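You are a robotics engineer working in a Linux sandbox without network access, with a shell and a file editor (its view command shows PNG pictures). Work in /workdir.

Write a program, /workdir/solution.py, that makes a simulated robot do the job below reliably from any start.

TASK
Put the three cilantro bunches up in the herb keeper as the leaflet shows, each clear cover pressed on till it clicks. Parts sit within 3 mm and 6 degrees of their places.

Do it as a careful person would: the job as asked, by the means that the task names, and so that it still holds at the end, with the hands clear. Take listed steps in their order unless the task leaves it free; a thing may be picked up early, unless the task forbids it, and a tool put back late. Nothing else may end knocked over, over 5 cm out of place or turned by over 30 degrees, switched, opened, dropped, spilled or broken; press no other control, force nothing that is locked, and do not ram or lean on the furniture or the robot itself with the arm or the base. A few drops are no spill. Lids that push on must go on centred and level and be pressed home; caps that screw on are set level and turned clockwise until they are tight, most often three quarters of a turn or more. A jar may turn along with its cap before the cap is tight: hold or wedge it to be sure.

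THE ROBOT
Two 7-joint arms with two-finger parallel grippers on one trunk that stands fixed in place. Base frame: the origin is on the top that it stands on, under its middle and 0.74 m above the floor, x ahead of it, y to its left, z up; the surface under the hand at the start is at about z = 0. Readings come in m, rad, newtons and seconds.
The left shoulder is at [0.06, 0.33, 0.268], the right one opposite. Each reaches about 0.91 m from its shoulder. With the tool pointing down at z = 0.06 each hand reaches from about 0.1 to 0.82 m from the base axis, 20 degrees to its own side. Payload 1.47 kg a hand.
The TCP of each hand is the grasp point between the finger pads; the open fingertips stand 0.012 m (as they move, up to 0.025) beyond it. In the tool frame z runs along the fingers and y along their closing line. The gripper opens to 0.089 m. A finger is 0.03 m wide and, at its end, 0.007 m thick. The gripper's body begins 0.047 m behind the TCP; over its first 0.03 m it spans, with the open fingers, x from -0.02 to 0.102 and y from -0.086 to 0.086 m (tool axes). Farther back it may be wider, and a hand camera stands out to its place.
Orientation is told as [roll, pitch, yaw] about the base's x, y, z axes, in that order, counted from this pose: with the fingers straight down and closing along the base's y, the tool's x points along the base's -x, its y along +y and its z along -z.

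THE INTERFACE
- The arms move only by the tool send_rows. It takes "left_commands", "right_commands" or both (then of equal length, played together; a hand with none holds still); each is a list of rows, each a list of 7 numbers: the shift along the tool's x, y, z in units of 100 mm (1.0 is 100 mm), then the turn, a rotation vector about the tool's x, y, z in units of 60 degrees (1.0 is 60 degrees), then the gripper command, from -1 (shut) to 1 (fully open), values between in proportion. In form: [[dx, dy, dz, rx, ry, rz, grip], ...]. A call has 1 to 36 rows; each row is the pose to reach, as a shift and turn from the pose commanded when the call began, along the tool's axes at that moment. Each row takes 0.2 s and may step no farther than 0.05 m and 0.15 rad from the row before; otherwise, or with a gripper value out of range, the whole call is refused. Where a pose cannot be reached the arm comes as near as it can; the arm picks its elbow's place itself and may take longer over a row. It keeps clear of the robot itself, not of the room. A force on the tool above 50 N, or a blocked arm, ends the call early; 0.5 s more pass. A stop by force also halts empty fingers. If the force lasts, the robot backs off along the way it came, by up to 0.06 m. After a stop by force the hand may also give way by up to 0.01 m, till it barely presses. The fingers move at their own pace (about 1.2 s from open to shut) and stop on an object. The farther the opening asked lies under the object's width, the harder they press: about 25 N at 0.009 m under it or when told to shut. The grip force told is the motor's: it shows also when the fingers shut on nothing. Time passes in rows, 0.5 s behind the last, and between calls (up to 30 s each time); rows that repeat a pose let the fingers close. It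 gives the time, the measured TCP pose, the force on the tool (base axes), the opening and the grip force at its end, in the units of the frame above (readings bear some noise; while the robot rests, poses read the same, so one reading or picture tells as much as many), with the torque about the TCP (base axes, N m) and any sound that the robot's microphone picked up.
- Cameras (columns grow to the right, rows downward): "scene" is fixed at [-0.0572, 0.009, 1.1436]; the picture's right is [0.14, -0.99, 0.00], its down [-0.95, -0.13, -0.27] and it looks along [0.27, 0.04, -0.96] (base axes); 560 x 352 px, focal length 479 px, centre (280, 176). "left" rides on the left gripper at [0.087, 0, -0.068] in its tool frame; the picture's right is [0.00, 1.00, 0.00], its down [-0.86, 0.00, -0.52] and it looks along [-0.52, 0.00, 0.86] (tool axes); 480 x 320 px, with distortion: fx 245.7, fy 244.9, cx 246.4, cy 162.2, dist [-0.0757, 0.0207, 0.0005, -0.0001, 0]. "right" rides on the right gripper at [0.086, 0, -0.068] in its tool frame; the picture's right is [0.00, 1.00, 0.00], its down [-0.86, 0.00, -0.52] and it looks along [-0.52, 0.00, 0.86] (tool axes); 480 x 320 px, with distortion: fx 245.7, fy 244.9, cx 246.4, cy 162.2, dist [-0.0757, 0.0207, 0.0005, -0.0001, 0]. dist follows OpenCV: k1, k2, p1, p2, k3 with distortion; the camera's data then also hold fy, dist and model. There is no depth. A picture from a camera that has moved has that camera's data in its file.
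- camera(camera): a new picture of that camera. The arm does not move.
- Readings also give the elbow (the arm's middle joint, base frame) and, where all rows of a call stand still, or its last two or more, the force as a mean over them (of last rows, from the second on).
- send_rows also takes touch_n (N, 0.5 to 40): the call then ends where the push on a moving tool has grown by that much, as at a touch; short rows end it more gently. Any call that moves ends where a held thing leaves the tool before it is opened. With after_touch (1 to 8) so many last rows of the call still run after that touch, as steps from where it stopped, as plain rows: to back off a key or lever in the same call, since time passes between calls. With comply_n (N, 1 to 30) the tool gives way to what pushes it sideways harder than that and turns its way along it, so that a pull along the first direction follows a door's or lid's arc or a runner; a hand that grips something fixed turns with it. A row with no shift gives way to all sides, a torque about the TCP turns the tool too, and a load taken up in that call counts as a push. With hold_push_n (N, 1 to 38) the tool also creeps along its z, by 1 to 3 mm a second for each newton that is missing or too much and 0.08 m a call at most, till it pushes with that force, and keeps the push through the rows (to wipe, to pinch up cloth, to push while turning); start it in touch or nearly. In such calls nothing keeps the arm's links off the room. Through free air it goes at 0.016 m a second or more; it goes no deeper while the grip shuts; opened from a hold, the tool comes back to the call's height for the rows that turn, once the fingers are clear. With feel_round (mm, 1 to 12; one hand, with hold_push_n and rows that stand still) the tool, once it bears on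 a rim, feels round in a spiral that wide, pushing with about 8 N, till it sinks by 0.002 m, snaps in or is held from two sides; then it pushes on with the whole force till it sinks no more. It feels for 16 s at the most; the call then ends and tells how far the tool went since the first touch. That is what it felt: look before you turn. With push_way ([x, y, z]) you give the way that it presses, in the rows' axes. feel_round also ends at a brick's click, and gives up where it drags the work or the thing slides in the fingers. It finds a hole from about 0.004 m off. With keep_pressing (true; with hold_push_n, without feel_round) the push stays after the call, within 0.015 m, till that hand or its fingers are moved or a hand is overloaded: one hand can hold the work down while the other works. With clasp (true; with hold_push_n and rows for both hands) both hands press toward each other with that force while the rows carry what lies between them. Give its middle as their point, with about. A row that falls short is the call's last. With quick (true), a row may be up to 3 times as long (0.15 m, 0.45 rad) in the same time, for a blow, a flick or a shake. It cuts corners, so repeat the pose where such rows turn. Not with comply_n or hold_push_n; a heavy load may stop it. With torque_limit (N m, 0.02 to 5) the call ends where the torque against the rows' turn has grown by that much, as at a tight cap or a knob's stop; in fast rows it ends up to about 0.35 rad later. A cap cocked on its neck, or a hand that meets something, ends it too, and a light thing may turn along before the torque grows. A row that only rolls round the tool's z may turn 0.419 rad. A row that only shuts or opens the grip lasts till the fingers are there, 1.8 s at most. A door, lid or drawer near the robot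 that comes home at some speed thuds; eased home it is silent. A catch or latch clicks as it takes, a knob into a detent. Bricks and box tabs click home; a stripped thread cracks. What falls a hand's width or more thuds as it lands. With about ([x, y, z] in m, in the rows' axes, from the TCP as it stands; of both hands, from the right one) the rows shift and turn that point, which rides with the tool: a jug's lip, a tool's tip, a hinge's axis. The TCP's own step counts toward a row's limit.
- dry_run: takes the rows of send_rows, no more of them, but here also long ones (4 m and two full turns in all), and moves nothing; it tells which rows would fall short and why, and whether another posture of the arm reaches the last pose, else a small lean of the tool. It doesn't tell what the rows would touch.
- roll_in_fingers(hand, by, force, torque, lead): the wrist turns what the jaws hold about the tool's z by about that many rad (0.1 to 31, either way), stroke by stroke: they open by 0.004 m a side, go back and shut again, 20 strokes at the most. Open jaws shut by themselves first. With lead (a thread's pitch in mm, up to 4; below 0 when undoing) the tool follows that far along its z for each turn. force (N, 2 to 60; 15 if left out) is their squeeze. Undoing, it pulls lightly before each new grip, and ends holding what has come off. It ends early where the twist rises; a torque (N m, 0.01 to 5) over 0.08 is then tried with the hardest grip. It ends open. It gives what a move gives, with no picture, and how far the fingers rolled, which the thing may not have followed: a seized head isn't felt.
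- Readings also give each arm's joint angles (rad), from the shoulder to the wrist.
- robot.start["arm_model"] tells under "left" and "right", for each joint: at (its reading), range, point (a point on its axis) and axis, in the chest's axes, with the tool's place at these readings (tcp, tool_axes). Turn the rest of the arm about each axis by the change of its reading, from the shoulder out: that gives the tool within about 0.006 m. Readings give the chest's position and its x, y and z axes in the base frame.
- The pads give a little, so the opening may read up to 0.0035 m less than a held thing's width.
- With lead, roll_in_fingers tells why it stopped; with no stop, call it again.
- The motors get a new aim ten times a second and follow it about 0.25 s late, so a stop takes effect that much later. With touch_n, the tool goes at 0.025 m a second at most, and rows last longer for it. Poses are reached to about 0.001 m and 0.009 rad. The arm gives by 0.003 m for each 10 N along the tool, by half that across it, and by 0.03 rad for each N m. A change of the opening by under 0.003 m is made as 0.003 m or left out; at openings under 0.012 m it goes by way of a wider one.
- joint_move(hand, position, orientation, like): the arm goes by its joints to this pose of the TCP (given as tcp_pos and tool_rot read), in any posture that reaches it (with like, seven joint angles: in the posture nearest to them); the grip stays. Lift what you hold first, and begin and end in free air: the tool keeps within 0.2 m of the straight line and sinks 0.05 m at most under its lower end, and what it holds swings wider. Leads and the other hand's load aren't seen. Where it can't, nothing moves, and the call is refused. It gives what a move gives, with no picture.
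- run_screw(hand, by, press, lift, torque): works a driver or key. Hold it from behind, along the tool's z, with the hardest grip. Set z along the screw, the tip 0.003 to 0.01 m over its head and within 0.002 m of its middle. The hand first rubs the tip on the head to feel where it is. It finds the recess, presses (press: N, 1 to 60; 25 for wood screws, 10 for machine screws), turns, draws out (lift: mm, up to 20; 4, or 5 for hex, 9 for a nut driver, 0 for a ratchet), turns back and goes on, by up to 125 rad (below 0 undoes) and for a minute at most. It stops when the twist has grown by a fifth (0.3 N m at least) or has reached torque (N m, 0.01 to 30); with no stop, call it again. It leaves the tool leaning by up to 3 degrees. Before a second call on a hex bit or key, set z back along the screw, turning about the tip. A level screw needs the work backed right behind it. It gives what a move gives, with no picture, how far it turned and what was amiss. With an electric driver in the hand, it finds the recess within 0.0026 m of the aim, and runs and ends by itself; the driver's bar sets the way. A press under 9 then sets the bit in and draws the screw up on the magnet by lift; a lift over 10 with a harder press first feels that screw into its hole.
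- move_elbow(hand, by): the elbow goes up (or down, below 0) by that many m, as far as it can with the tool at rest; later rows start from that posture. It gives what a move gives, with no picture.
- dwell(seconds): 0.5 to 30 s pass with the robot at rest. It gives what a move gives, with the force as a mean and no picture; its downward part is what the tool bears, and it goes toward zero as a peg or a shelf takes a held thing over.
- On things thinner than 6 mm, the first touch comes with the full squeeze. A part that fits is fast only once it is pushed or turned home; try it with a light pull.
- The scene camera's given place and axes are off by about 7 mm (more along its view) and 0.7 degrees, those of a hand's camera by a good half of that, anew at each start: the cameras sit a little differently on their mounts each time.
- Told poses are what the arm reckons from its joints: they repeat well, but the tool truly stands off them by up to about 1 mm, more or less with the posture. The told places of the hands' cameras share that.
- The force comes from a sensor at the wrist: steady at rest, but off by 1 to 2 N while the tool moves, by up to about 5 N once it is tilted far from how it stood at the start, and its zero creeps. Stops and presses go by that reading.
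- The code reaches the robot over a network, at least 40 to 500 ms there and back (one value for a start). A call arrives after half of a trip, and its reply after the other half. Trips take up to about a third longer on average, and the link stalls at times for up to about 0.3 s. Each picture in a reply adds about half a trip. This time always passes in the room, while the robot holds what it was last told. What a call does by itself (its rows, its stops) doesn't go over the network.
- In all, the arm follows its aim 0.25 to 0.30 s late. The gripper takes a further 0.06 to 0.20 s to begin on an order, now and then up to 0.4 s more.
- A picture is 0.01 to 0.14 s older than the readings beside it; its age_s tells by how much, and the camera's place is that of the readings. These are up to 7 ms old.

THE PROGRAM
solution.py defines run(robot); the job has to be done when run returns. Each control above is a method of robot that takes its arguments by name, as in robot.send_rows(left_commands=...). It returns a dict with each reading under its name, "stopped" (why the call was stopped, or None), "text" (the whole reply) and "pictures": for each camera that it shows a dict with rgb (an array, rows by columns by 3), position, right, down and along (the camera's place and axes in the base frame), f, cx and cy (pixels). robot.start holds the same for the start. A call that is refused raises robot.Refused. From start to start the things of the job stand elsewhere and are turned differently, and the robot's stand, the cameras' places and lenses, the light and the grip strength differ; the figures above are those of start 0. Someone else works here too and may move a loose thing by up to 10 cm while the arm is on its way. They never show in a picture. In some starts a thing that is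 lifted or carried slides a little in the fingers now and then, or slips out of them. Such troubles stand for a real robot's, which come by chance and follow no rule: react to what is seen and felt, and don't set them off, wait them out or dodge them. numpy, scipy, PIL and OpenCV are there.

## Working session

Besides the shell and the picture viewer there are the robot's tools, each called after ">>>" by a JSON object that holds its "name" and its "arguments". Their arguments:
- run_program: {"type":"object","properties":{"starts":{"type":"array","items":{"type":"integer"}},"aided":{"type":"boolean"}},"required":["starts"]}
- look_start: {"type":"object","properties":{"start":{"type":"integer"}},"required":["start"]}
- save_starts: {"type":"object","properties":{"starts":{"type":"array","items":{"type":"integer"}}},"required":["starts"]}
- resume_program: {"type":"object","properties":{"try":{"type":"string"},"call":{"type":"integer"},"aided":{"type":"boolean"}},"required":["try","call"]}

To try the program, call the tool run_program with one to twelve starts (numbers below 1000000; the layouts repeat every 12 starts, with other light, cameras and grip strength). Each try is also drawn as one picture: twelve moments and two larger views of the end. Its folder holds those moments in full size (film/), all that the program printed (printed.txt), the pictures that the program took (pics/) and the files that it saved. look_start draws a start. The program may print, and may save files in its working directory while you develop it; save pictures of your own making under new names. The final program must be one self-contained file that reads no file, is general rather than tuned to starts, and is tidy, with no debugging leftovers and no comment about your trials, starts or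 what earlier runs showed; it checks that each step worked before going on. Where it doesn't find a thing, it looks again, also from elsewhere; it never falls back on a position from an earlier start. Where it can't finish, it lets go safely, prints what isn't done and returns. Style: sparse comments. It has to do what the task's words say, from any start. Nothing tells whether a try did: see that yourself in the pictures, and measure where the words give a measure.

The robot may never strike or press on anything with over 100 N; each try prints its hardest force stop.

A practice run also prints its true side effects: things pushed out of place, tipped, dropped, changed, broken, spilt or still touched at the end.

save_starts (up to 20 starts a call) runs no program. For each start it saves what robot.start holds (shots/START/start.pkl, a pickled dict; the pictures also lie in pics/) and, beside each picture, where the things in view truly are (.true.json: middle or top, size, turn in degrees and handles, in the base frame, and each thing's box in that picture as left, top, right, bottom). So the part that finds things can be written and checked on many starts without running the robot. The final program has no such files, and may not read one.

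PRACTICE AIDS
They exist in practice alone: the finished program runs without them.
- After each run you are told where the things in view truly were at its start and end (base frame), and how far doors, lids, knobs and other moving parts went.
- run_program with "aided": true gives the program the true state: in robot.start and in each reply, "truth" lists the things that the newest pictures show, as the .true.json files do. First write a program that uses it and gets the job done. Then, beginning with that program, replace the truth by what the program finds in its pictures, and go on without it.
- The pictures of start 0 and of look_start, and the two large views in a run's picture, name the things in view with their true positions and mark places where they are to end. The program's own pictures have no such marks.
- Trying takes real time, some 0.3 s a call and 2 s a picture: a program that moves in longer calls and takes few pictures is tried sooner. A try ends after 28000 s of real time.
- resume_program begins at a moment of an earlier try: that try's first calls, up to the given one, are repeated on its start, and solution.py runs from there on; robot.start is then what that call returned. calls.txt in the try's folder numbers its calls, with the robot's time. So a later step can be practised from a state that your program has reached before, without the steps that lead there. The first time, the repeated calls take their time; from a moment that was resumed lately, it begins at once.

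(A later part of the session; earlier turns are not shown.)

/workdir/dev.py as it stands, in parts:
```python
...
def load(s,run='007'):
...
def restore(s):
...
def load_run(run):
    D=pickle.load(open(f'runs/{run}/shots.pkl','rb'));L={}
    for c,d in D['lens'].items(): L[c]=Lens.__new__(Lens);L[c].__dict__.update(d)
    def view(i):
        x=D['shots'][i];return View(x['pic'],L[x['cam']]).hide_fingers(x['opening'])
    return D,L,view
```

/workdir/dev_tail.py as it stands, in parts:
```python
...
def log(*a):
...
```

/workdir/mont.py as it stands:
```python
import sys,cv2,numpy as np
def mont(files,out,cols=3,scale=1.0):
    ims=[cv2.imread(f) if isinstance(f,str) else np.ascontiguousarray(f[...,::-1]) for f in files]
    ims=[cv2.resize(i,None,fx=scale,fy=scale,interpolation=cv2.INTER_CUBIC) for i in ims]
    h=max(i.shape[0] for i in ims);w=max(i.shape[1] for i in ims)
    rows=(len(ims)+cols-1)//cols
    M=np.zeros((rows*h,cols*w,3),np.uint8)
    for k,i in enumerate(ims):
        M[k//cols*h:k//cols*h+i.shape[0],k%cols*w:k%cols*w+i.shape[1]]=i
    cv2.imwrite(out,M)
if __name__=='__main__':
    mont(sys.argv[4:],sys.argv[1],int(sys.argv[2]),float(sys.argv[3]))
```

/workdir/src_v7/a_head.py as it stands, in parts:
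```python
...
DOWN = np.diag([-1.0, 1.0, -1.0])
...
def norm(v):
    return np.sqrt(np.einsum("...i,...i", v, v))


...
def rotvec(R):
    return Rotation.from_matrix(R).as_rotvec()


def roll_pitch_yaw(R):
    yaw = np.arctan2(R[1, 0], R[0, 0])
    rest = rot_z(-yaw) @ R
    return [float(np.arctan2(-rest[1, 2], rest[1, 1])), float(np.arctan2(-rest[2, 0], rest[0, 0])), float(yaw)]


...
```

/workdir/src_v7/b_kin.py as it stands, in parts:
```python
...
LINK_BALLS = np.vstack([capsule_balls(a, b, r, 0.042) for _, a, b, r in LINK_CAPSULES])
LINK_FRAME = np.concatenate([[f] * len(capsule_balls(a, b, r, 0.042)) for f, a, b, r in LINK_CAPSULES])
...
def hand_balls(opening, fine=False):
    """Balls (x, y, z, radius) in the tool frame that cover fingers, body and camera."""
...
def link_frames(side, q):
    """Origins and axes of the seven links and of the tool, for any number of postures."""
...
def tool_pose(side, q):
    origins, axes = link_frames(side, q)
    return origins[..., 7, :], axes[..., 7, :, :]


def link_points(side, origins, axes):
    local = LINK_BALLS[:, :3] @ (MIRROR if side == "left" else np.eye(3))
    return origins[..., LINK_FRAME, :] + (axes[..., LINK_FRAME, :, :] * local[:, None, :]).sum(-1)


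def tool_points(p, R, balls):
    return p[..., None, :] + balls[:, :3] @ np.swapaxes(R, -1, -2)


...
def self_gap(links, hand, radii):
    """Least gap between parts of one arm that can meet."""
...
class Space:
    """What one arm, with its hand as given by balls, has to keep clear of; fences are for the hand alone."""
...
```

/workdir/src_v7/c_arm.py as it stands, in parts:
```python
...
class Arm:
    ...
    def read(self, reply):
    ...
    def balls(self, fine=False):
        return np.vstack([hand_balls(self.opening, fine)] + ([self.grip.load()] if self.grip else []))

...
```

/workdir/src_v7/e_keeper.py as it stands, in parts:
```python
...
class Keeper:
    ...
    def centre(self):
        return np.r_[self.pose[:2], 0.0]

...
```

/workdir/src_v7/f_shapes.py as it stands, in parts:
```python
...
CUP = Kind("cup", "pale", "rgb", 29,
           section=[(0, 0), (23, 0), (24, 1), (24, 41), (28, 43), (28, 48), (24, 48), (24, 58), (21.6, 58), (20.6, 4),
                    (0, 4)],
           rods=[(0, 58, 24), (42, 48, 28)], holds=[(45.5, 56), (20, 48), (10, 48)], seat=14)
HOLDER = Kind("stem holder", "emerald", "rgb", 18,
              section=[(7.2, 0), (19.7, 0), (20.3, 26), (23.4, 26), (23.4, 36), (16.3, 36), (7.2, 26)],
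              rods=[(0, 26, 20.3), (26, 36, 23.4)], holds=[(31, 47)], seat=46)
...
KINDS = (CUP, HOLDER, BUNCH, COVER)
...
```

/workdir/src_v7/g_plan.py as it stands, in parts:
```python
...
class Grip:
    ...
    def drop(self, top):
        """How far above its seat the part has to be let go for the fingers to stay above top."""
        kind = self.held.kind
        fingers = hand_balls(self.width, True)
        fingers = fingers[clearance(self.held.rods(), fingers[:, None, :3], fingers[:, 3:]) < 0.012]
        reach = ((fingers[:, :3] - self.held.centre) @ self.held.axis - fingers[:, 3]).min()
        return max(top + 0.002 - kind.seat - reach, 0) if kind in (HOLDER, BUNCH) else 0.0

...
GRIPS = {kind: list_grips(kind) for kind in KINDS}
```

```bash
cd /workdir; cat > t.py <<'E'
exec(open('sim.py').read().split("if __name__")[0])
for k in KINDS:
    print(k.name,len(GRIPS[k]))
for g in GRIPS[HOLDER]: print(round(g.cost,2),g.held.centre.round(3),g.held.axis.round(2),round(g.drop(CUP.seat+CUP.high),4))
E
timeout 100 python3 t.py | head -70; sed -n 270,300p runs/032_start221/log.txt | cut -c1-330
```

```text
cup 208
stem holder 84
bunch 91
cover 233
0.0 [0.    0.    0.019] [ 0.  0. -1.] 0.014
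0.05 [-0.003  0.     0.019] [ 0.26  0.   -0.97] 0.0164
0.05 [0.003 0.    0.019] [-0.26  0.   -0.97] 0.0164
0.19 [-0.006  0.     0.017] [ 0.5   0.   -0.87] 0.0178
0.19 [0.006 0.    0.017] [-0.5   0.   -0.87] 0.0178
0.2 [0.    0.    0.024] [ 0.  0. -1.] 0.009
0.25 [-0.003  0.     0.024] [ 0.26  0.   -0.97] 0.0116
0.25 [0.003 0.    0.024] [-0.26  0.   -0.97] 0.0116
0.39 [-0.006  0.     0.022] [ 0.5   0.   -0.87] 0.0134
0.39 [0.006 0.    0.022] [-0.5   0.   -0.87] 0.0134
0.43 [0.009 0.    0.015] [-0.71  0.   -0.71] 0.018
0.63 [0.009 0.    0.02 ] [-0.71  0.   -0.71] 0.0144
0.65 [0.011 0.    0.013] [-0.82  0.   -0.57] 0.0175
0.65 [0.    0.    0.028] [ 0.  0. -1.] 0.005
0.68 [-0.009  0.     0.015] [ 0.71  0.   -0.71] 0.018
0.7 [-0.003  0.     0.028] [ 0.26  0.   -0.97] 0.0077
0.7 [0.003 0.    0.028] [-0.26  0.   -0.97] 0.0077
0.84 [-0.006  0.     0.026] [ 0.5   0.   -0.87] 0.01
0.84 [0.006 0.    0.026] [-0.5   0.   -0.87] 0.01
0.85 [0.011 0.    0.018] [-0.82  0.   -0.57] 0.0146
0.88 [-0.009  0.     0.02 ] [ 0.71  0.   -0.71] 0.0144
0.9 [-0.011  0.     0.013] [ 0.82  0.   -0.57] 0.0175
0.9 [0.012 0.    0.012] [-0.91  0.   -0.42] 0.0165
1.08 [0.009 0.    0.024] [-0.71  0.   -0.71] 0.0116
1.1 [-0.011  0.     0.018] [ 0.82  0.   -0.57] 0.0146
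1.1 [0.012 0.    0.017] [-0.91  0.   -0.42] 0.0144
1.15 [-0.012  0.     0.012] [ 0.91  0.   -0.42] 0.0165
1.15 [0.    0.    0.031] [ 0.  0. -1.] 0.002
1.2 [0.013 0.    0.009] [-0.97  0.   -0.26] 0.015
1.2 [-0.003  0.     0.031] [ 0.26  0.   -0.97] 0.0048
1.2 [0.003 0.    0.031] [-0.26  0.   -0.97] 0.0048
1.29 [0.011 0.    0.022] [-0.82  0.   -0.57] 0.0123
1.33 [-0.009  0.     0.024] [ 0.71  0.   -0.71] 0.0116
1.34 [-0.006  0.     0.029] [ 0.5   0.   -0.87] 0.0074
1.34 [0.006 0.    0.029] [-0.5   0.   -0.87] 0.0074
1.35 [-0.012  0.     0.017] [ 0.91  0.   -0.42] 0.0144
1.4 [0.013 0.    0.014] [-0.97  0.   -0.26] 0.0137
1.45 [-0.013  0.     0.009] [ 0.97  0.   -0.26] 0.015
1.54 [-0.011  0.     0.022] [ 0.82  0.   -0.57] 0.0123
1.55 [0.012 0.    0.021] [-0.91  0.   -0.42] 0.0127
1.58 [0.009 0.    0.027] [-0.71  0.   -0.71] 0.0095
1.65 [-0.013  0.     0.014] [ 0.97  0.   -0.26] 0.0137
1.73 [0.013 0.    0.006] [-1.  0. -0.] 0.013
1.8 [0.011 0.    0.025] [-0.82  0.   -0.57] 0.0106
1.8 [-0.012  0.     0.021] [ 0.91  0.   -0.42] 0.0127
1.83 [-0.009  0.     0.027] [ 0.71  0.   -0.71] 0.0095
1.85 [0.013 0.    0.018] [-0.97  0.   -0.26] 0.0127
1.93 [0.013 0.    0.011] [-1.  0. -0.] 0.013
1.98 [-0.013  0.     0.006] [ 1.  0. -0.] 0.013
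2.05 [-0.011  0.     0.025] [ 0.82  0.   -0.57] 0.0106
2.05 [0.012 0.    0.024] [-0.91  0.   -0.42] 0.0114
2.1 [-0.013  0.     0.018] [ 0.97  0.   -0.26] 0.0127
2.18 [-0.013  0.     0.011] [ 1.  0. -0.] 0.013
2.3 [-0.012  0.     0.024] [ 0.91  0.   -0.42] 0.0114
2.35 [0.013 0.    0.003] [-0.97  0.    0.26] 0.019
2.35 [0.013 0.    0.021] [-0.97  0.   -0.26] 0.0119
2.38 [0.013 0.    0.015] [-1.  0. -0.] 0.012
2.55 [0.013 0.    0.008] [-0.97  0.    0.26] 0.0203
2.6 [-0.013  0.     0.003] [0.97 0.   0.26] 0.019
2.6 [-0.013  0.     0.021] [ 0.97  0.   -0.26] 0.0119
2.63 [-0.013  0.     0.015] [ 1.  0. -0.] 0.012
2.8 [-0.013  0.     0.008] [0.97 0.   0.26] 0.0203
2.88 [0.013 0.    0.018] [-1.  0. -0.] 0.012
3.0 [0.013 0.    0.012] [-0.97  0.    0.26] 0.0174
3.07 [ 0.011  0.    -0.   ] [-0.87  0.    0.5 ] 0.0242
3.13 [-0.013  0.     0.018] [ 1.  0. -0.] 0.012
way () False 1
travel left 1 miss 0.0289 t 344.9
  pic 50 call 170
confirm stem holder [0.2884, 0.25, 0.0285] [0.0086, 0.0044, 1.0] 1 met 0.7796 0.8272
   TRUE before stem holder [0.289, 0.25, 0.028] tilt 0 est-true [-0.8, -0.3, 0.2] 0.2
at part [-0.11, 0.1418, -0.0013] [-0.3, -0.3, -0.1]
shut 0.0459 26.9 [-0.3, -0.4, 0.0]
lifted 0.0459 27.8 [-0.2, -0.1, -0.6]
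way () True 1
travel left 1 miss 0.0245 t 365.1
put 1 0.8492 [0.0, 0.0, -1.0] [0.6428, 0.766, 0.0]
way (0.25, 0.4, 0.6) False 2
  NOTE call 177 hardest press of base, trunk or arm so far: 61 N
  STOP call 177 joint_move stopped (right hand): the arm was blocked (forearm on something outside); the commanded pose is now the measured one [1.37, 0.096, -0.344, 2.155, 0.044, 0.895, 1.873] [0.747, -0.895, -0.353, 2.225, -1.141, 1.595, -2.157]
TROUBLE the arm was stopped on its way: stopped (right hand): the arm was blocked (forearm on something outside); the commanded pose is now the measured one [0.3983, -0.4773, 0.4868]
way () False 1
travel right 1 miss 0.0314 t 373.3
way () True 1
travel left 1 miss 0.0499 t 375.5
lay down [0.26, 0.167, 0.028] [0.0, 0.0, 1.0]
  MOVED call 182 send_rows stem holder [0.261, 0.167, 0.028] 0
way () False 1
travel left 1 miss 0.0512 t 391.8
way () False 1
travel right 1 miss 0.0541 t 398.6
  pic 51 call 190
way () False 1
travel right 1 miss 0.0228 t 403.6
  pic 52 call 193
way () False 1
travel right 1 miss 0.0067 t 408.4
```

```bash
cd /workdir; cat > t.py <<'E'
exec(open('sim.py').read().split("if __name__")[0])
D,L,view=load_run('032_start221')
for i,r in enumerate(D['js']):
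    if 355<r[4]<376: print(i,r[0],r[1].round(2),r[2].round(2),r[3].round(2),r[4])
s=[s for s in D['snaps']][4];print(s['edges'],s['easel'],s['keeper'],s['eye'])
j=restore(s)
r=[r for r in D['js'] if 365.2<r[4]<373][:3]
for x in r:
  print('---')
  for t in np.linspace(0,1,9):
    q=x[1]+t*(x[2]-x[1]);o,a=link_frames('right',q);P=link_points('right',o,a)
    print(q.round(2),'tcp',o[7].round(2),'elb',o[3].round(2),'ymin',(P[:,1]-LINK_BALLS[:,3]).min().round(3))
  q=x[3];o,a=link_frames('right',q);P=link_points('right',o,a)
  print('END',q.round(2),'tcp',o[7].round(2),'elb',o[3].round(2),'ymin',(P[:,1]-LINK_BALLS[:,3]).min().round(3),LINK_FRAME[(P[:,1]-LINK_BALLS[:,3]).argmin()])
E
timeout 100 python3 t.py; grep -n "^room" runs/032_start221/log.txt
```

```text
68 left [ 1.05 -1.   -0.66  2.82 -0.57  1.25  1.9 ] [ 1.4   0.1  -0.37  2.16  0.05  0.89  1.87] [ 1.37  0.1  -0.34  2.15  0.04  0.89  1.88] 365.1
69 right [ 0.34 -0.85 -0.18  2.14 -0.13  1.84 -2.44] [-0.17 -0.76  0.06  2.32 -1.08  0.73 -2.15] [ 0.75 -0.9  -0.35  2.22 -1.14  1.6  -2.16] 369.8
70 right [ 0.75 -0.9  -0.35  2.22 -1.14  1.6  -2.16] [ 0.3  -0.84 -0.16  2.13 -0.12  1.84 -2.46] [ 0.33 -0.84 -0.17  2.13 -0.13  1.84 -2.44] 373.3
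71 left [ 1.37  0.1  -0.34  2.15  0.04  0.9   1.87] [ 0.92 -0.71 -0.24  2.84 -0.19  1.    1.71] [ 0.87 -0.71 -0.19  2.84 -0.15  1.    1.68] 375.5
(np.float64(0.44600000000000006), np.float64(-0.5930000000000002)) [0.5464 0.2046 0.1168] [ 0.3007 -0.0746  0.0011] [-0.278   0.3599  0.9378]
---
[ 0.34 -0.85 -0.18  2.14 -0.13  1.84 -2.44] tcp [ 0.27 -0.34  0.42] elb [-0.11 -0.4   0.5 ] ymin -0.514
[ 0.27 -0.84 -0.15  2.16 -0.25  1.7  -2.4 ] tcp [ 0.3  -0.37  0.42] elb [-0.11 -0.39  0.5 ] ymin -0.501
[ 0.21 -0.83 -0.12  2.18 -0.37  1.56 -2.37] tcp [ 0.34 -0.4   0.44] elb [-0.11 -0.37  0.51] ymin -0.488
[ 0.15 -0.81 -0.09  2.2  -0.49  1.42 -2.33] tcp [ 0.36 -0.43  0.45] elb [-0.11 -0.36  0.51] ymin -0.476
[ 0.08 -0.8  -0.06  2.23 -0.61  1.28 -2.3 ] tcp [ 0.39 -0.45  0.48] elb [-0.11 -0.35  0.51] ymin -0.463
[ 0.02 -0.79 -0.03  2.25 -0.72  1.15 -2.26] tcp [ 0.41 -0.46  0.5 ] elb [-0.11 -0.34  0.51] ymin -0.452
[-0.04 -0.78  0.    2.27 -0.84  1.01 -2.23] tcp [ 0.42 -0.47  0.52] elb [-0.11 -0.32  0.51] ymin -0.44
[-0.1  -0.77  0.03  2.3  -0.96  0.87 -2.19] tcp [ 0.44 -0.47  0.54] elb [-0.11 -0.31  0.51] ymin -0.429
[-0.17 -0.76  0.06  2.32 -1.08  0.73 -2.15] tcp [ 0.46 -0.46  0.55] elb [-0.1  -0.3   0.52] ymin -0.419
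END [ 0.75 -0.9  -0.35  2.22 -1.14  1.6  -2.16] tcp [ 0.4  -0.48  0.49] elb [-0.07 -0.48  0.49] ymin -0.582 2
19:room [0.5541, 0.1972, 0.0869] 0.3505 [0.443, -0.599]
84:room [0.5464, 0.2046, 0.1168] 0.406 [0.446, -0.593]
```

```bash
cd /workdir; cat > t.py <<'E'
exec(open('dev.py').read())
J=[]
for f in sorted(glob.glob('runs/03[12]_start*/shots.pkl')):
    D=pickle.load(open(f,'rb'));J+=[(f[5:17],)+tuple(r) for r in D['js']]
pickle.dump(J,open('js.pkl','wb'))
print(len(J))
rows=[]
for n,side,q0,q,q1,*_ in J:
    e=norm(link_frames(side,q)[0][3]-link_frames(side,q1)[0][3]);tp=norm(tool_pose(side,q)[0]-tool_pose(side,q1)[0])
    rows.append((e,tp))
rows=np.array(rows);print(np.percentile(rows[:,0],[50,90,95,99,99.5,100]))
for (n,side,q0,q,q1,*_),(e,tp) in zip(J,rows):
    if e>.035 and tp<.3:
        o,a=link_frames(side,q);S=Space(side,[],hand_balls(.0888));g=self_gap(link_points(side,o,a),tool_points(o[7],a[7],S.balls),S.balls[:,3])
        print(n[-3:],side[0],'e%.2f tp%.2f'%(e,tp),q0.round(1),q.round(2),q1.round(1),'elb',o[3].round(2),'tcp',o[7].round(2),'sg %.3f'%g)
E
timeout 200 python3 t.py
```

```text
4031
[0.0028 0.0118 0.0189 0.1095 0.1609 0.2553]
204 r e0.10 tp0.00 [ 1.5  1.  -2.3  1.6  0.5  2.2  2.4] [ 1.19  1.36 -2.73  2.02  0.6   2.37  2.26] [ 1.5  1.2 -2.7  2.1  0.5  2.2  2.6] elb [ 0.18 -0.08  0.38] tcp [ 0.27 -0.34  0.42] sg 0.089
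204 r e0.08 tp0.00 [ 1.5  1.2 -2.7  2.1  0.5  2.2  2.6] [ 1.19  1.36 -2.73  2.02  0.6   2.37  2.26] [ 1.5  1.2 -2.7  2.1  0.5  2.2  2.5] elb [ 0.18 -0.08  0.38] tcp [ 0.27 -0.34  0.42] sg 0.089
204 r e0.04 tp0.00 [ 1.6  0.6 -1.6  2.2  1.   0.7  1.8] [ 2.62  0.73 -2.83  2.44  0.15  1.78  2.26] [ 2.4  0.8 -2.7  2.4  0.2  1.8  2.2] elb [-0.07 -0.24  0.52] tcp [ 0.25 -0.34  0.28] sg 0.095
204 r e0.15 tp0.00 [ 1.8  0.7 -1.8  2.   0.1  2.1  2.4] [ 1.19  1.36 -2.73  2.02  0.6   2.37  2.26] [ 1.7  1.1 -2.7  2.1  0.5  2.1  2.7] elb [ 0.18 -0.08  0.38] tcp [ 0.27 -0.34  0.42] sg 0.089
204 r e0.05 tp0.00 [ 1.7  1.1 -2.7  2.1  0.5  2.1  2.7] [ 1.41  1.04 -2.54  1.75  0.6   2.51  2.2 ] [ 1.6  0.9 -2.5  1.8  0.6  2.4  2.4] elb [ 0.13 -0.11  0.45] tcp [ 0.29 -0.28  0.45] sg 0.073
204 r e0.07 tp0.00 [ 1.6  0.9 -2.5  1.8  0.6  2.4  2.4] [ 1.19  1.36 -2.73  2.02  0.6   2.37  2.26] [ 1.4  1.2 -2.7  2.1  0.6  2.2  2.5] elb [ 0.18 -0.08  0.38] tcp [ 0.27 -0.34  0.42] sg 0.089
204 l e0.12 tp0.22 [ 1.2 -0.9 -0.5  2.6  2.  -0.8 -2. ] [ 0.68 -0.76  0.1   2.57  1.44 -0.21 -1.64] [ 1.2 -0.9 -0.5  2.6  2.  -0.8 -2. ] elb [-0.07  0.43  0.52] tcp [0.44 0.13 0.48] sg 0.123
204 l e0.12 tp0.11 [ 0.1 -0.1  0.8  2.3  1.   0.1  2.2] [ 0.19  0.37  1.26  1.88  1.83 -0.84  1.58] [ 0.1 -0.1  0.8  2.3  1.   0.1  2.2] elb [0.17 0.26 0.54] tcp [ 0.38 -0.13  0.3 ] sg 0.133
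204 l e0.06 tp0.07 [ 0.1 -0.1  0.8  2.3  1.   0.1  2.2] [ 0.12  0.13  1.03  2.09  1.43 -0.38  1.89] [ 0.1 -0.1  0.8  2.3  1.   0.1  2.2] elb [0.12 0.28 0.56] tcp [ 0.45 -0.13  0.32] sg 0.145
204 r e0.07 tp0.02 [ 1.4  0.4 -1.1  2.3 -1.  -0.4  0.3] [ 0.71  0.19 -0.19  2.09  0.47  0.49  0.83] [ 1.4  0.4 -1.1  2.3 -1.  -0.4  0.3] elb [ 0.15 -0.27  0.55] tcp [ 0.55 -0.02  0.18] sg 0.192
204 r e0.06 tp0.09 [ 1.6  0.6 -1.8  2.1 -1.9 -0.2 -0.9] [ 1.33  0.41 -1.13  1.94 -0.93  0.37 -1.5 ] [ 1.6  0.6 -1.8  2.1 -1.9 -0.2 -0.9] elb [ 0.14 -0.21  0.53] tcp [ 0.69 -0.18  0.29] sg 0.201
204 r e0.06 tp0.12 [ 1.3  0.6 -1.4  2.1 -1.7 -0.3  0.7] [ 0.89  0.52 -0.9   1.82 -0.98  0.57 -0.49] [ 1.3  0.6 -1.4  2.1 -1.7 -0.3  0.7] elb [ 0.2  -0.22  0.51] tcp [ 0.72 -0.35  0.26] sg 0.200
204 r e0.08 tp0.08 [ 0.7 -0.   0.5  2.3  1.  -0.4 -0.7] [ 0.02  0.24  1.02  1.98 -0.38  0.59 -1.01] [ 0.7 -0.   0.5  2.3  1.  -0.4 -0.7] elb [ 0.16 -0.28  0.55] tcp [0.39 0.17 0.25] sg 0.200
204 r e0.04 tp0.00 [-1.9 -1.   1.3  1.7  0.7  2.2 -2.3] [-1.96 -1.36  0.41  2.02  0.6   2.37 -2.46] [-1.8 -1.3  0.4  2.   0.6  2.3 -2.3] elb [ 0.18 -0.08  0.38] tcp [ 0.27 -0.34  0.42] sg 0.074
207 l e0.19 tp0.00 [ 0.3 -0.8 -0.1  2.1 -0.1  1.8  0.7] [ 0.96 -0.93 -0.6   2.4   1.07  0.27 -0.36] [ 0.1 -0.7 -0.1  2.4  1.6  0.9 -0.6] elb [-0.03  0.52  0.48] tcp [0.49 0.23 0.55] sg 0.151
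207 l e0.10 tp0.24 [ 1.3 -0.7 -0.6  2.5  1.8 -0.8 -0.7] [ 1.11 -0.38 -0.31  2.34  1.13 -0.25  0.04] [ 1.3 -0.7 -0.6  2.5  1.8 -0.8 -0.7] elb [0.05 0.39 0.56] tcp [0.52 0.05 0.45] sg 0.158
207 l e0.09 tp0.24 [ 1.1 -0.4 -0.3  2.3  1.1 -0.2  0.1] [ 0.85 -0.08  0.03  2.21  0.5   0.3   0.81] [ 1.1 -0.4 -0.3  2.3  1.1 -0.2  0.1] elb [0.08 0.31 0.56] tcp [ 0.43 -0.12  0.31] sg 0.180
207 l e0.10 tp0.18 [ 1.4 -0.7 -0.4  2.5  1.8 -0.7 -0.5] [ 0.89 -0.46  0.02  2.47  1.19 -0.26  0.13] [ 1.4 -0.7 -0.4  2.5  1.8 -0.7 -0.5] elb [0.01 0.39 0.55] tcp [0.45 0.03 0.43] sg 0.140
207 r e0.05 tp0.16 [ 1.3  0.7 -1.5  2.1 -1.7 -0.6 -0.5] [ 1.11  0.57 -1.3   2.01 -1.13  0.03 -0.28] [ 1.3  0.7 -1.5  2.1 -1.7 -0.6 -0.5] elb [ 0.18 -0.2   0.51] tcp [ 0.71 -0.35  0.26] sg 0.190
208 r e0.10 tp0.00 [ 1.5  1.  -2.3  1.6  0.5  2.2  2.4] [ 1.19  1.36 -2.73  2.02  0.6   2.37  2.26] [ 1.6  1.2 -2.7  2.1  0.5  2.2  2.6] elb [ 0.18 -0.08  0.38] tcp [ 0.27 -0.34  0.42] sg 0.089
208 r e0.09 tp0.00 [ 1.6  1.2 -2.7  2.1  0.5  2.2  2.6] [ 1.19  1.36 -2.73  2.02  0.6   2.37  2.26] [ 1.5  1.2 -2.7  2.1  0.5  2.2  2.5] elb [ 0.18 -0.08  0.38] tcp [ 0.27 -0.34  0.42] sg 0.089
208 r e0.07 tp0.00 [ 1.5  1.2 -2.7  2.1  0.5  2.2  2.5] [ 1.19  1.36 -2.73  2.02  0.6   2.37  2.26] [ 1.4  1.3 -2.7  2.   0.6  2.2  2.5] elb [ 0.18 -0.08  0.38] tcp [ 0.27 -0.34  0.42] sg 0.089
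208 l e0.12 tp0.00 [ 0.4 -0.8 -0.2  2.1 -0.2  1.8 -0.3] [ 1.26 -0.9  -0.65  2.37  1.06  0.31 -1.17] [ 0.7 -0.7 -0.4  2.3  1.4  0.7 -1.4] elb [0.03 0.53 0.48] tcp [0.46 0.11 0.54] sg 0.155
208 l e0.11 tp0.23 [ 1.8 -0.6 -0.7  2.3  1.7 -0.8 -1.4] [ 1.49 -0.24 -0.42  2.15  1.14 -0.18 -0.76] [ 1.8 -0.6 -0.7  2.3  1.7 -0.8 -1.4] elb [0.08 0.36 0.56] tcp [ 0.44 -0.11  0.47] sg 0.176
208 l e0.06 tp0.11 [ 1.7 -0.4 -0.6  2.2  1.5 -0.5 -1.1] [ 1.49 -0.24 -0.42  2.15  1.14 -0.18 -0.76] [ 1.7 -0.4 -0.6  2.2  1.5 -0.5 -1.1] elb [0.08 0.36 0.56] tcp [ 0.44 -0.11  0.47] sg 0.176
208 l e0.10 tp0.21 [ 1.5 -0.2 -0.4  2.1  1.2 -0.2 -0.8] [ 1.19  0.1  -0.12  1.96  0.53  0.38 -0.1 ] [ 1.5 -0.2 -0.4  2.1  1.2 -0.2 -0.8] elb [0.1  0.26 0.55] tcp [ 0.36 -0.23  0.33] sg 0.199
208 r e0.12 tp0.27 [-2.  -0.4  1.6  2.2  0.5  1.  -1.7] [-1.04  0.07  0.86  1.93  0.56  1.68 -0.54] [-2.  -0.4  1.6  2.2  0.5  1.  -1.7] elb [ 0.12 -0.36  0.56] tcp [ 0.45 -0.26  0.28] sg 0.154
209 r e0.13 tp0.00 [-0.4 -0.8  0.4  2.2 -0.5  1.1 -1.7] [-0.64 -0.75  0.75  2.21 -1.1   0.37 -1.06] [ 0.1 -0.5  0.3  2.2 -1.5  0.8 -0.9] elb [-0.06 -0.2   0.51] tcp [ 0.55 -0.22  0.56] sg 0.191
209 r e0.04 tp0.00 [ 2.3  0.7 -2.7  2.3  0.5  1.6  1.4] [ 2.63  1.32 -2.65  2.56  0.29  1.95  2.85] [ 2.5  1.4 -2.6  2.6  0.3  2.   2.7] elb [-0.17 -0.18  0.38] tcp [ 0.18 -0.28  0.29] sg 0.056
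209 l e0.09 tp0.16 [ 1.6 -0.7 -0.7  2.5  2.1 -0.8 -1. ] [ 1.23 -0.5  -0.31  2.51  1.51 -0.24 -0.22] [ 1.6 -0.7 -0.7  2.5  2.1 -0.8 -1. ] elb [0.04 0.43 0.55] tcp [0.44 0.04 0.36] sg 0.133
209 l e0.13 tp0.28 [ 1.2 -0.5 -0.3  2.5  1.5 -0.2 -0.2] [ 0.4  -0.07  0.41  2.44  0.4   0.83  1.22] [ 1.2 -0.5 -0.3  2.5  1.5 -0.2 -0.2] elb [0.08 0.3  0.56] tcp [0.3  0.01 0.13] sg 0.151
209 l e0.07 tp0.13 [ 1.2 -0.5 -0.3  2.5  1.5 -0.2 -0.2] [ 0.8  -0.29  0.06  2.47  0.97  0.3   0.5 ] [ 1.2 -0.5 -0.3  2.5  1.5 -0.2 -0.2] elb [0.04 0.35 0.56] tcp [ 0.39 -0.05  0.28] sg 0.143
209 r e0.05 tp0.22 [ 0.5 -0.4 -0.1  2.5  2.2 -0.4 -1.6] [ 0.38 -0.26  0.07  2.26  1.74  0.06 -1.09] [ 0.5 -0.4 -0.1  2.5  2.2 -0.4 -1.6] elb [ 0.03 -0.34  0.56] tcp [ 0.57 -0.15  0.38] sg 0.164
209 r e0.08 tp0.27 [ 0.4 -0.3  0.1  2.3  1.7  0.1 -1.1] [0.17 0.02 0.47 1.84 0.72 0.97 0.04] [ 0.4 -0.3  0.1  2.3  1.7  0.1 -1.1] elb [ 0.11 -0.3   0.56] tcp [0.45 0.1  0.37] sg 0.192
209 r e0.08 tp0.22 [ 0.3 -0.7  0.8  2.5 -1.7 -0.2  0. ] [ 0.12 -0.4   0.77  2.31 -1.2   0.44  0.3 ] [ 0.3 -0.7  0.8  2.5 -1.7 -0.2  0. ] elb [-0.02 -0.3   0.55] tcp [0.42 0.07 0.37] sg 0.177
210 r e0.10 tp0.00 [ 1.5  1.  -2.3  1.6  0.5  2.2  2.4] [ 1.19  1.36 -2.73  2.02  0.6   2.37  2.26] [ 1.5  1.2 -2.7  2.1  0.5  2.2  2.6] elb [ 0.18 -0.08  0.38] tcp [ 0.27 -0.34  0.42] sg 0.089
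210 r e0.08 tp0.00 [ 1.5  1.2 -2.7  2.1  0.5  2.2  2.6] [ 1.19  1.36 -2.73  2.02  0.6   2.37  2.26] [ 1.5  1.2 -2.7  2.1  0.5  2.2  2.5] elb [ 0.18 -0.08  0.38] tcp [ 0.27 -0.34  0.42] sg 0.089
213 r e0.10 tp0.00 [ 1.5  1.  -2.3  1.6  0.5  2.2  2.4] [ 1.19  1.36 -2.73  2.02  0.6   2.37  2.26] [ 1.6  1.2 -2.7  2.1  0.5  2.2  2.6] elb [ 0.18 -0.08  0.38] tcp [ 0.27 -0.34  0.42] sg 0.089
213 r e0.08 tp0.00 [ 1.6  1.2 -2.7  2.1  0.5  2.2  2.6] [ 1.19  1.36 -2.73  2.02  0.6   2.37  2.26] [ 1.5  1.2 -2.7  2.1  0.5  2.2  2.5] elb [ 0.18 -0.08  0.38] tcp [ 0.27 -0.34  0.42] sg 0.089
213 l e0.09 tp0.23 [ 1.6 -0.7 -0.8  2.5  1.9 -0.8 -1.6] [ 1.37 -0.37 -0.57  2.35  1.31 -0.14 -1.06] [ 1.6 -0.7 -0.8  2.5  1.9 -0.8 -1.6] elb [0.07 0.4  0.56] tcp [0.51 0.04 0.38] sg 0.155
213 l e0.09 tp0.18 [ 1.4 -0.4 -0.6  2.3  1.3 -0.2 -1. ] [ 1.16 -0.09 -0.36  2.21  0.67  0.49 -0.48] [ 1.4 -0.4 -0.6  2.3  1.3 -0.2 -1. ] elb [0.09 0.32 0.56] tcp [ 0.42 -0.09  0.29] sg 0.177
213 r e0.07 tp0.12 [ 1.9 -0.5 -0.3  2.3  2.  -0.4 -1.8] [ 1.33 -0.4  -0.07  2.39  1.33 -0.14 -1.56] [ 1.9 -0.5 -0.3  2.3  2.  -0.4 -1.8] elb [ 0.05 -0.39  0.56] tcp [0.32 0.12 0.41] sg 0.149
214 r e0.09 tp0.00 [ 1.7  0.9 -2.3  1.5  0.4  2.2  2.1] [ 1.19  1.36 -2.73  2.02  0.6   2.37  2.26] [ 1.5  1.2 -2.7  2.1  0.5  2.2  2.5] elb [ 0.18 -0.08  0.38] tcp [ 0.27 -0.34  0.42] sg 0.089
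214 r e0.08 tp0.00 [ 1.5  1.2 -2.7  2.1  0.5  2.2  2.5] [ 1.19  1.36 -2.73  2.02  0.6   2.37  2.26] [ 1.5  1.2 -2.7  2.1  0.6  2.2  2.5] elb [ 0.18 -0.08  0.38] tcp [ 0.27 -0.34  0.42] sg 0.089
214 r e0.10 tp0.17 [ 0.8  0.1 -1.2  2.2 -1.3 -0.6 -0.3] [ 0.89 -0.26 -0.78  2.28 -0.94 -0.16 -0.11] [ 0.8  0.1 -1.2  2.2 -1.3 -0.6 -0.3] elb [ 0.06 -0.38  0.56] tcp [ 0.61 -0.19  0.42] sg 0.182
215 r e0.10 tp0.00 [ 1.5  1.  -2.3  1.6  0.5  2.2  2.4] [ 1.19  1.36 -2.73  2.02  0.6   2.37  2.26] [ 1.6  1.2 -2.7  2.1  0.5  2.2  2.6] elb [ 0.18 -0.08  0.38] tcp [ 0.27 -0.34  0.42] sg 0.089
215 r e0.08 tp0.00 [ 1.6  1.2 -2.7  2.1  0.5  2.2  2.6] [ 1.19  1.36 -2.73  2.02  0.6   2.37  2.26] [ 1.5  1.2 -2.7  2.1  0.5  2.2  2.5] elb [ 0.18 -0.08  0.38] tcp [ 0.27 -0.34  0.42] sg 0.089
215 l e0.14 tp0.00 [-0.5 -0.9  0.2  2.1  0.2  1.8  2.8] [ 0.46 -0.89 -0.4   2.42  1.22  0.28  2.68] [ 1.  -1.  -0.7  2.   2.9 -0.4  0.7] elb [-0.11  0.44  0.49] tcp [0.49 0.34 0.56] sg 0.146
217 l e0.04 tp0.17 [ 1.3  0.1 -1.1  2.4 -1.9 -0.4  1.4] [ 1.44  0.18 -0.61  2.3  -1.31  0.14  1.27] [ 1.3  0.1 -1.1  2.4 -1.9 -0.4  1.4] elb [0.1  0.24 0.55] tcp [ 0.41 -0.09  0.15] sg 0.195
217 r e0.15 tp0.19 [ 1.5  0.8 -1.8  2.3  0.6  1.5  2.1] [ 1.06  0.25 -1.06  2.01  0.44  2.07  1.26] [ 1.5  0.8 -1.8  2.3  0.6  1.5  2.1] elb [ 0.15 -0.27  0.55] tcp [ 0.31 -0.22  0.25] sg 0.122
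218 r e0.05 tp0.00 [ 2.   0.5 -2.5  2.3  0.5  1.7  2.3] [ 2.68  1.29 -2.73  2.6   0.21  1.9   2.85] [ 2.5  1.3 -2.7  2.6  0.3  1.9  2.7] elb [-0.17 -0.19  0.4 ] tcp [ 0.18 -0.3   0.29] sg 0.061
218 r e0.15 tp0.00 [ 2.1  0.5 -1.6  2.2 -0.2  1.4  2. ] [ 1.19  1.36 -2.73  2.02  0.6   2.37  2.26] [ 1.7  1.1 -2.7  2.1  0.5  2.1  2.7] elb [ 0.18 -0.08  0.38] tcp [ 0.27 -0.34  0.42] sg 0.089
218 l e0.12 tp0.00 [ 0.4 -0.8 -0.2  2.1 -0.2  1.8 -0.3] [ 1.34 -0.86 -0.64  2.37  1.09  0.33 -1.09] [ 0.8 -0.6 -0.3  2.3  1.5  0.7 -1.3] elb [0.05 0.53 0.49] tcp [0.44 0.06 0.53] sg 0.154
218 l e0.09 tp0.19 [ 1.9 -0.6 -0.7  2.4  1.8 -0.7 -1.3] [ 1.61 -0.31 -0.44  2.31  1.2  -0.21 -0.68] [ 1.9 -0.6 -0.7  2.4  1.8 -0.7 -1.3] elb [0.08 0.37 0.56] tcp [ 0.39 -0.11  0.41] sg 0.160
218 l e0.15 tp0.30 [ 1.6 -0.3 -0.4  2.3  1.2 -0.2 -0.6] [ 0.97  0.23  0.11  2.07 -0.03  0.85  0.57] [ 1.6 -0.3 -0.4  2.3  1.2 -0.2 -0.6] elb [0.12 0.23 0.54] tcp [ 0.3  -0.11  0.13] sg 0.196
218 l e0.08 tp0.16 [ 1.6 -0.3 -0.4  2.3  1.2 -0.2 -0.6] [ 1.28 -0.04 -0.16  2.19  0.57  0.33 -0.04] [ 1.6 -0.3 -0.4  2.3  1.2 -0.2 -0.6] elb [0.08 0.3  0.56] tcp [ 0.31 -0.2   0.3 ] sg 0.181
218 l e0.22 tp0.11 [-0.8 -0.1  1.8  2.3  1.4  0.1  2.2] [-0.63  0.66  1.81  2.2   2.02 -0.76  1.54] [-0.8 -0.1  1.8  2.3  1.4  0.1  2.2] elb [0.23 0.39 0.51] tcp [0.39 0.01 0.21] sg 0.122
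218 l e0.11 tp0.05 [-0.8 -0.1  1.8  2.3  1.4  0.1  2.2] [-0.71  0.26  1.79  2.24  1.69 -0.34  1.86] [-0.8 -0.1  1.8  2.3  1.4  0.1  2.2] elb [0.14 0.33 0.55] tcp [ 0.44 -0.06  0.26] sg 0.111
218 r e0.08 tp0.26 [-0.8 -0.1  1.6  2.  -0.5  1.7  0.3] [ 0.06  0.31  1.55  2.03 -1.13  1.7  -0.9 ] [-0.8 -0.1  1.6  2.  -0.5  1.7  0.3] elb [ 0.15 -0.27  0.55] tcp [0.29 0.06 0.28] sg 0.153
221 r e0.18 tp0.09 [ 0.3 -0.8 -0.2  2.1 -0.1  1.8 -2.4] [-0.17 -0.76  0.06  2.32 -1.08  0.73 -2.15] [ 0.7 -0.9 -0.4  2.2 -1.1  1.6 -2.2] elb [-0.1  -0.3   0.52] tcp [ 0.46 -0.46  0.55] sg 0.198
221 r e0.22 tp0.00 [-0.4 -0.8  0.1  2.1  0.1  1.8  1.9] [ 0.35 -0.72  0.09  2.34  1.33  0.44  1.34] [ 1.6 -0.8 -0.6  2.   2.3 -0.5 -0. ] elb [-0.09 -0.38  0.52] tcp [ 0.45 -0.1   0.56] sg 0.156
221 r e0.17 tp0.00 [ 1.6 -0.8 -0.6  2.   2.3 -0.5 -0. ] [ 0.49 -0.49  0.23  2.19  1.16 -0.59 -0.26] [-0.5 -0.8  0.7  2.1  2.2  0.  -0.8] elb [-0.03 -0.36  0.55] tcp [ 0.49 -0.16  0.65] sg 0.155
221 r e0.25 tp0.00 [ 0.8  0.3 -0.6  2.2  2.8 -1.2 -1.3] [ 0.93  0.41 -0.76  2.33  1.75 -1.31 -0.67] [-1.3 -1.2  1.2  2.7 -0.7  0.6  1.8] elb [ 0.18 -0.23  0.52] tcp [ 0.43 -0.51  0.33] sg 0.084
221 r e0.08 tp0.10 [ 0.8 -0.2 -0.6  2.6 -1.3 -0.5  0.1] [ 0.32 -0.36  0.46  2.61 -0.47  0.22 -1.12] [ 0.8 -0.2 -0.6  2.6 -1.3 -0.5  0.1] elb [-0.   -0.33  0.56] tcp [ 0.4  -0.    0.24] sg 0.142
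222 l e0.04 tp0.00 [-1.7  0.9  1.7  2.2 -0.3  1.7 -2.2] [-2.32  1.17  2.8   2.75 -0.21  1.56 -2.46] [-2.2  1.2  2.7  2.7 -0.3  1.6 -2.4] elb [-0.1   0.52  0.43] tcp [0.22 0.26 0.25] sg 0.056
222 r e0.16 tp0.14 [ 1.8  0.6 -1.7  2.2  0.8  1.5  1.8] [ 1.33  0.07 -1.4   2.28  1.22  1.82  0.72] [ 1.8  0.6 -1.7  2.2  0.8  1.5  1.8] elb [ 0.12 -0.31  0.56] tcp [ 0.39 -0.11  0.3 ] sg 0.143
222 r e0.04 tp0.00 [ 2.8  1.3 -2.5  2.8  0.4  1.4  2.4] [ 2.82  0.52 -2.83  2.53  0.08  1.32  1.47] [ 2.6  0.6 -2.6  2.5  0.2  1.3  1.4] elb [-0.03 -0.28  0.55] tcp [ 0.33 -0.33  0.21] sg 0.139
222 r e0.13 tp0.13 [ 1.2  0.5 -1.5  1.8 -2.5 -0.7 -1.5] [ 0.92  0.04 -1.03  2.1  -0.96  0.27 -0.28] [ 1.2  0.5 -1.5  1.8 -2.5 -0.7 -1.5] elb [ 0.12 -0.33  0.56] tcp [ 0.67 -0.39  0.32] sg 0.197
222 r e0.08 tp0.11 [ 1.1  0.3 -1.3  1.9 -1.8 -0.2 -0.8] [ 0.92  0.04 -1.03  2.1  -0.96  0.27 -0.28] [ 1.1  0.3 -1.3  1.9 -1.8 -0.2 -0.8] elb [ 0.12 -0.33  0.56] tcp [ 0.67 -0.39  0.32] sg 0.197
222 r e0.04 tp0.06 [ 1.1  0.3 -1.3  1.9 -1.8 -0.2 -0.8] [ 1.01  0.17 -1.16  2.01 -1.37  0.03 -0.55] [ 1.1  0.3 -1.3  1.9 -1.8 -0.2 -0.8] elb [ 0.14 -0.3   0.55] tcp [ 0.7  -0.34  0.34] sg 0.190
223 l e0.09 tp0.19 [ 1.8 -0.6 -0.8  2.4  1.8 -0.8  1. ] [ 1.52 -0.34 -0.52  2.31  1.2  -0.22  1.59] [ 1.8 -0.6 -0.8  2.4  1.8 -0.8  1. ] elb [0.08 0.39 0.56] tcp [ 0.46 -0.05  0.41] sg 0.160
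223 l e0.08 tp0.17 [ 1.5 -0.3 -0.5  2.3  1.2 -0.2  1.6] [ 1.26 -0.06 -0.28  2.19  0.61  0.31  2.14] [ 1.5 -0.3 -0.5  2.3  1.2 -0.2  1.6] elb [0.08 0.3  0.56] tcp [ 0.38 -0.15  0.31] sg 0.180
223 r e0.21 tp0.13 [-0.1 -0.6  0.9  2.2  1.7  0.5 -1. ] [ 0.39  0.24  0.91  1.66  2.23 -0.87 -1.57] [-0.1 -0.6  0.9  2.2  1.7  0.5 -1. ] elb [ 0.14 -0.25  0.55] tcp [0.4  0.1  0.34] sg 0.130
223 r e0.11 tp0.06 [-0.1 -0.6  0.9  2.2  1.7  0.5 -1. ] [ 0.16 -0.18  0.88  1.93  1.97 -0.19 -1.29] [-0.1 -0.6  0.9  2.2  1.7  0.5 -1. ] elb [ 0.04 -0.29  0.56] tcp [0.43 0.13 0.47] sg 0.174
224 l e0.05 tp0.30 [-0.4 -0.8  0.9  2.6 -1.2 -0.2 -0.8] [-0.56 -0.65  1.23  2.52 -1.99 -1.   -0.08] [-0.4 -0.8  0.9  2.6 -1.2 -0.2 -0.8] elb [-0.05  0.2   0.51] tcp [0.18 0.01 0.15] sg 0.104
224 r e0.11 tp0.07 [ 2.2  0.1 -1.6  1.9 -1.8 -0.3  1.3] [ 1.47 -0.3  -0.65  2.33 -1.37  0.22 -0.13] [ 2.2  0.1 -1.6  1.9 -1.8 -0.3  1.3] elb [ 0.09 -0.38  0.56] tcp [0.42 0.08 0.35] sg 0.196
228 l e0.10 tp0.21 [ 1.3 -0.8 -0.5  2.6  2.  -0.9 -2. ] [ 0.84 -0.72 -0.03  2.63  1.34 -0.29 -1.81] [ 1.3 -0.8 -0.5  2.6  2.  -0.9 -2. ] elb [-0.04  0.45  0.52] tcp [0.44 0.13 0.44] sg 0.115
228 l e0.04 tp0.10 [ 1.  -0.8 -0.2  2.6  1.7 -0.6 -1.9] [ 0.84 -0.72 -0.03  2.63  1.34 -0.29 -1.81] [ 1.  -0.8 -0.2  2.6  1.7 -0.6 -1.9] elb [-0.04  0.45  0.52] tcp [0.44 0.13 0.44] sg 0.115
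228 l e0.10 tp0.28 [ 1.2 -0.8 -1.1  2.5  2.2 -1.3  2.1] [ 0.88 -0.71 -0.57  2.68  1.44 -0.29  1.81] [ 1.2 -0.8 -1.1  2.5  2.2 -1.3  2.1] elb [-0.02  0.47  0.52] tcp [0.5  0.31 0.3 ] sg 0.105
228 l e0.04 tp0.16 [ 0.8 -0.7 -0.6  2.7  1.4 -0.3  1.8] [ 0.69 -0.64 -0.28  2.79  1.08  0.21  1.68] [ 0.8 -0.7 -0.6  2.7  1.4 -0.3  1.8] elb [-0.03  0.43  0.53] tcp [0.44 0.16 0.27] sg 0.090
228 r e0.05 tp0.14 [ 1.3  0.9 -1.7  2.3 -1.7 -0.7  0.7] [ 1.2   0.71 -1.4   2.18 -1.18 -0.13 -0.13] [ 1.3  0.9 -1.7  2.3 -1.7 -0.7  0.7] elb [ 0.18 -0.16  0.48] tcp [ 0.66 -0.36  0.18] sg 0.184
228 r e0.11 tp0.16 [ 0.1 -0.3  0.9  2.2  2.1 -0.2 -1.3] [ 0.11  0.02  0.75  1.93  1.29  0.84 -0.18] [ 0.1 -0.3  0.9  2.2  2.1 -0.2 -1.3] elb [ 0.1  -0.29  0.56] tcp [0.35 0.21 0.4 ] sg 0.184
```

```bash
cd /workdir; cat > t.py <<'E'
exec(open('dev.py').read())
J=pickle.load(open('js.pkl','rb'))
ok=[];bad=[]
for n,side,q0,q,q1,*_ in J:
    if np.abs(q0-q1).max()<1e-3: continue
    e=norm(link_frames(side,q)[0][3]-link_frames(side,q1)[0][3]);(p,R),(p1,R1)=tool_pose(side,q),tool_pose(side,q1)
    row=[e,*p,R[2,2],q[5],q[4],link_frames(side,q)[0][3][2],np.abs(q-q0).max()]
    if e>.06 and abs(q[2])<2: print(n[-3:],side[0],'e%.2f'%e,'rot err %.2f'%norm(rotvec(R.T@R1)),'z',R[:,2].round(2),'rpy',np.round(roll_pitch_yaw(R@DOWN.T),2),p.round(2))
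    (bad if e>.06 else ok).append(row)
ok=np.array(ok)
for th in (.5,.52,.54,.56,.6): print(th,(ok[:,3]>th).sum())
for th in (-.3,-.1,0,.1,.3): print('Rz',th,(ok[:,4]>th).sum())
hi=ok[(ok[:,3]>.5)&(ok[:,4]>-.3)];print(hi.round(2)[:30])
E
timeout 200 python3 t.py
```

```text
207 l e0.19 rot err 0.00 z [ 0.66 -0.75 -0.  ] rpy [ 1.57  0.38 -2.42] [0.49 0.23 0.55]
208 l e0.12 rot err 0.01 z [ 0.43 -0.9  -0.02] rpy [ 1.51  1.19 -2.75] [0.46 0.11 0.54]
209 r e0.13 rot err 0.00 z [ 0.91 -0.41 -0.03] rpy [ 1.51 -1.08 -1.95] [ 0.55 -0.22  0.56]
214 l e0.25 rot err 0.08 z [-0.  0. -1.] rpy [ 0.    0.   -0.52] [ 0.35 -0.16  0.15]
215 l e0.14 rot err 0.00 z [ 0.89 -0.46 -0.02] rpy [-1.55 -0.51  1.08] [0.49 0.34 0.56]
218 l e0.12 rot err 0.00 z [ 0.32 -0.95 -0.05] rpy [ 1.46  1.08 -2.91] [0.44 0.06 0.53]
221 r e0.18 rot err 0.44 z [ 0.67 -0.69 -0.28] rpy [-0.67 -1.21 -0.1 ] [ 0.46 -0.46  0.55]
221 r e0.22 rot err 0.01 z [ 0.65  0.74 -0.18] rpy [-1.2  -1.06  2.09] [ 0.45 -0.1   0.56]
221 r e0.17 rot err 0.01 z [0.97 0.16 0.16] rpy [-1.79  0.76  1.59] [ 0.49 -0.16  0.65]
221 r e0.25 rot err 0.00 z [ 0.18 -0.98 -0.04] rpy [1.3  1.43 3.05] [ 0.43 -0.51  0.33]
0.5 42
0.52 30
0.54 17
0.56 13
0.6 7
Rz -0.3 120
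Rz -0.1 20
Rz 0 11
Rz 0.1 3
Rz 0.3 2
[[ 0.01  0.66  0.02  0.51 -0.08  0.6  -0.75  0.48  1.13]
 [ 0.01  0.45  0.24  0.51 -0.1   0.67  1.87  0.55  1.56]
 [ 0.    0.5  -0.2   0.54 -0.16  0.72 -0.97  0.52  1.05]
 [ 0.    0.52  0.08  0.57 -0.09 -0.04 -1.79  0.56  0.9 ]
 [ 0.    0.57  0.01  0.67 -0.02  0.11 -1.14  0.56  1.12]
 [ 0.    0.6  -0.21  0.51 -0.22  0.11  0.83  0.51  1.48]
 [ 0.01  0.54 -0.07  0.55  0.52 -1.37  0.03  0.55  1.39]
 [ 0.    0.61 -0.05  0.58 -0.11 -0.12 -1.63  0.56  0.63]
 [ 0.    0.67 -0.33  0.54 -0.21  0.22 -1.41  0.57  0.81]
 [ 0.    0.52 -0.17  0.56 -0.18  0.53  1.31  0.54  1.3 ]
 [ 0.    0.55 -0.33  0.52 -0.19  0.19 -1.57  0.54  0.91]
 [ 0.    0.61 -0.15  0.62  0.14  0.22 -1.17  0.5   0.84]
 [ 0.    0.52 -0.21  0.52 -0.19  0.5   1.24  0.53  1.33]
 [ 0.    0.5  -0.35  0.63  0.01  0.25 -1.33  0.52  0.93]
 [ 0.    0.52 -0.34  0.54 -0.12  0.27 -1.53  0.53  1.03]
 [ 0.    0.51 -0.39  0.63  0.05 -0.26  1.1   0.54  1.06]
 [ 0.    0.56 -0.41  0.54  0.03 -0.54  0.04  0.56  1.03]
 [ 0.    0.58 -0.32  0.59  0.55 -1.32  0.17  0.56  1.3 ]
 [ 0.01  0.43  0.02  0.52 -0.18  0.35  1.36  0.55  1.49]
 [ 0.01  0.6  -0.21  0.51 -0.22  0.11  0.83  0.52  1.47]
 [ 0.01  0.33 -0.22  0.52 -0.23 -0.46 -1.8   0.56  1.42]
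 [ 0.    0.61 -0.08  0.62 -0.23  0.29 -0.98  0.54  1.4 ]
 [ 0.    0.46  0.13  0.64 -0.15  0.08 -0.62  0.57  0.76]]
```

```bash
cd /workdir; python3 - <<'E'
import glob,re,numpy as np,ast
P=[];T=[]
for f in glob.glob('runs/0[23][0-9]_start*/log.txt'):
    for l in open(f):
        if l.startswith('put '): P.append(ast.literal_eval(re.findall(r'\[.*?\]',l)[0])[2])
        if l.startswith('take '): T.append(ast.literal_eval(re.findall(r'\[.*?\]',l)[-2])[2])
print(len(P),np.sort(P)[-25:].round(2));print(len(T),np.sort(T)[-15:].round(2))
E
grep -h "^watcher" runs/03[12]_start*/log.txt | awk '{print $4,$5}' | sort | uniq -c; grep -c "no watcher" runs/03[12]_start*/log.txt | tr '\n' ' '
```

```text
397 [-0.26 -0.26 -0.26 -0.26 -0.26 -0.26 -0.26 -0.26 -0.26 -0.26 -0.26 -0.26
 -0.26 -0.26 -0.26 -0.26 -0.26 -0.23 -0.14 -0.12 -0.   -0.   -0.   -0.
 -0.  ]
452 [-0.71 -0.7  -0.7  -0.7  -0.69 -0.69 -0.68 -0.58 -0.58 -0.57 -0.53 -0.52
 -0.52 -0.51 -0.5 ]
    125 0.4226] 0.23
     70 0.4226] 0.29
      4 0.6428] 0.23
      2 0.6428] 0.29
runs/031_start204/log.txt:0 runs/031_start207/log.txt:0 runs/031_start208/log.txt:0 runs/031_start209/log.txt:0 runs/031_start210/log.txt:1 runs/031_start213/log.txt:0 runs/031_start214/log.txt:0 runs/031_start215/log.txt:0 runs/032_start204/log.txt:0 runs/032_start217/log.txt:0 runs/032_start218/log.txt:0 runs/032_start221/log.txt:0 runs/032_start222/log.txt:0 runs/032_start223/log.txt:0 runs/032_start224/log.txt:0 runs/032_start228/log.txt:0 
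```

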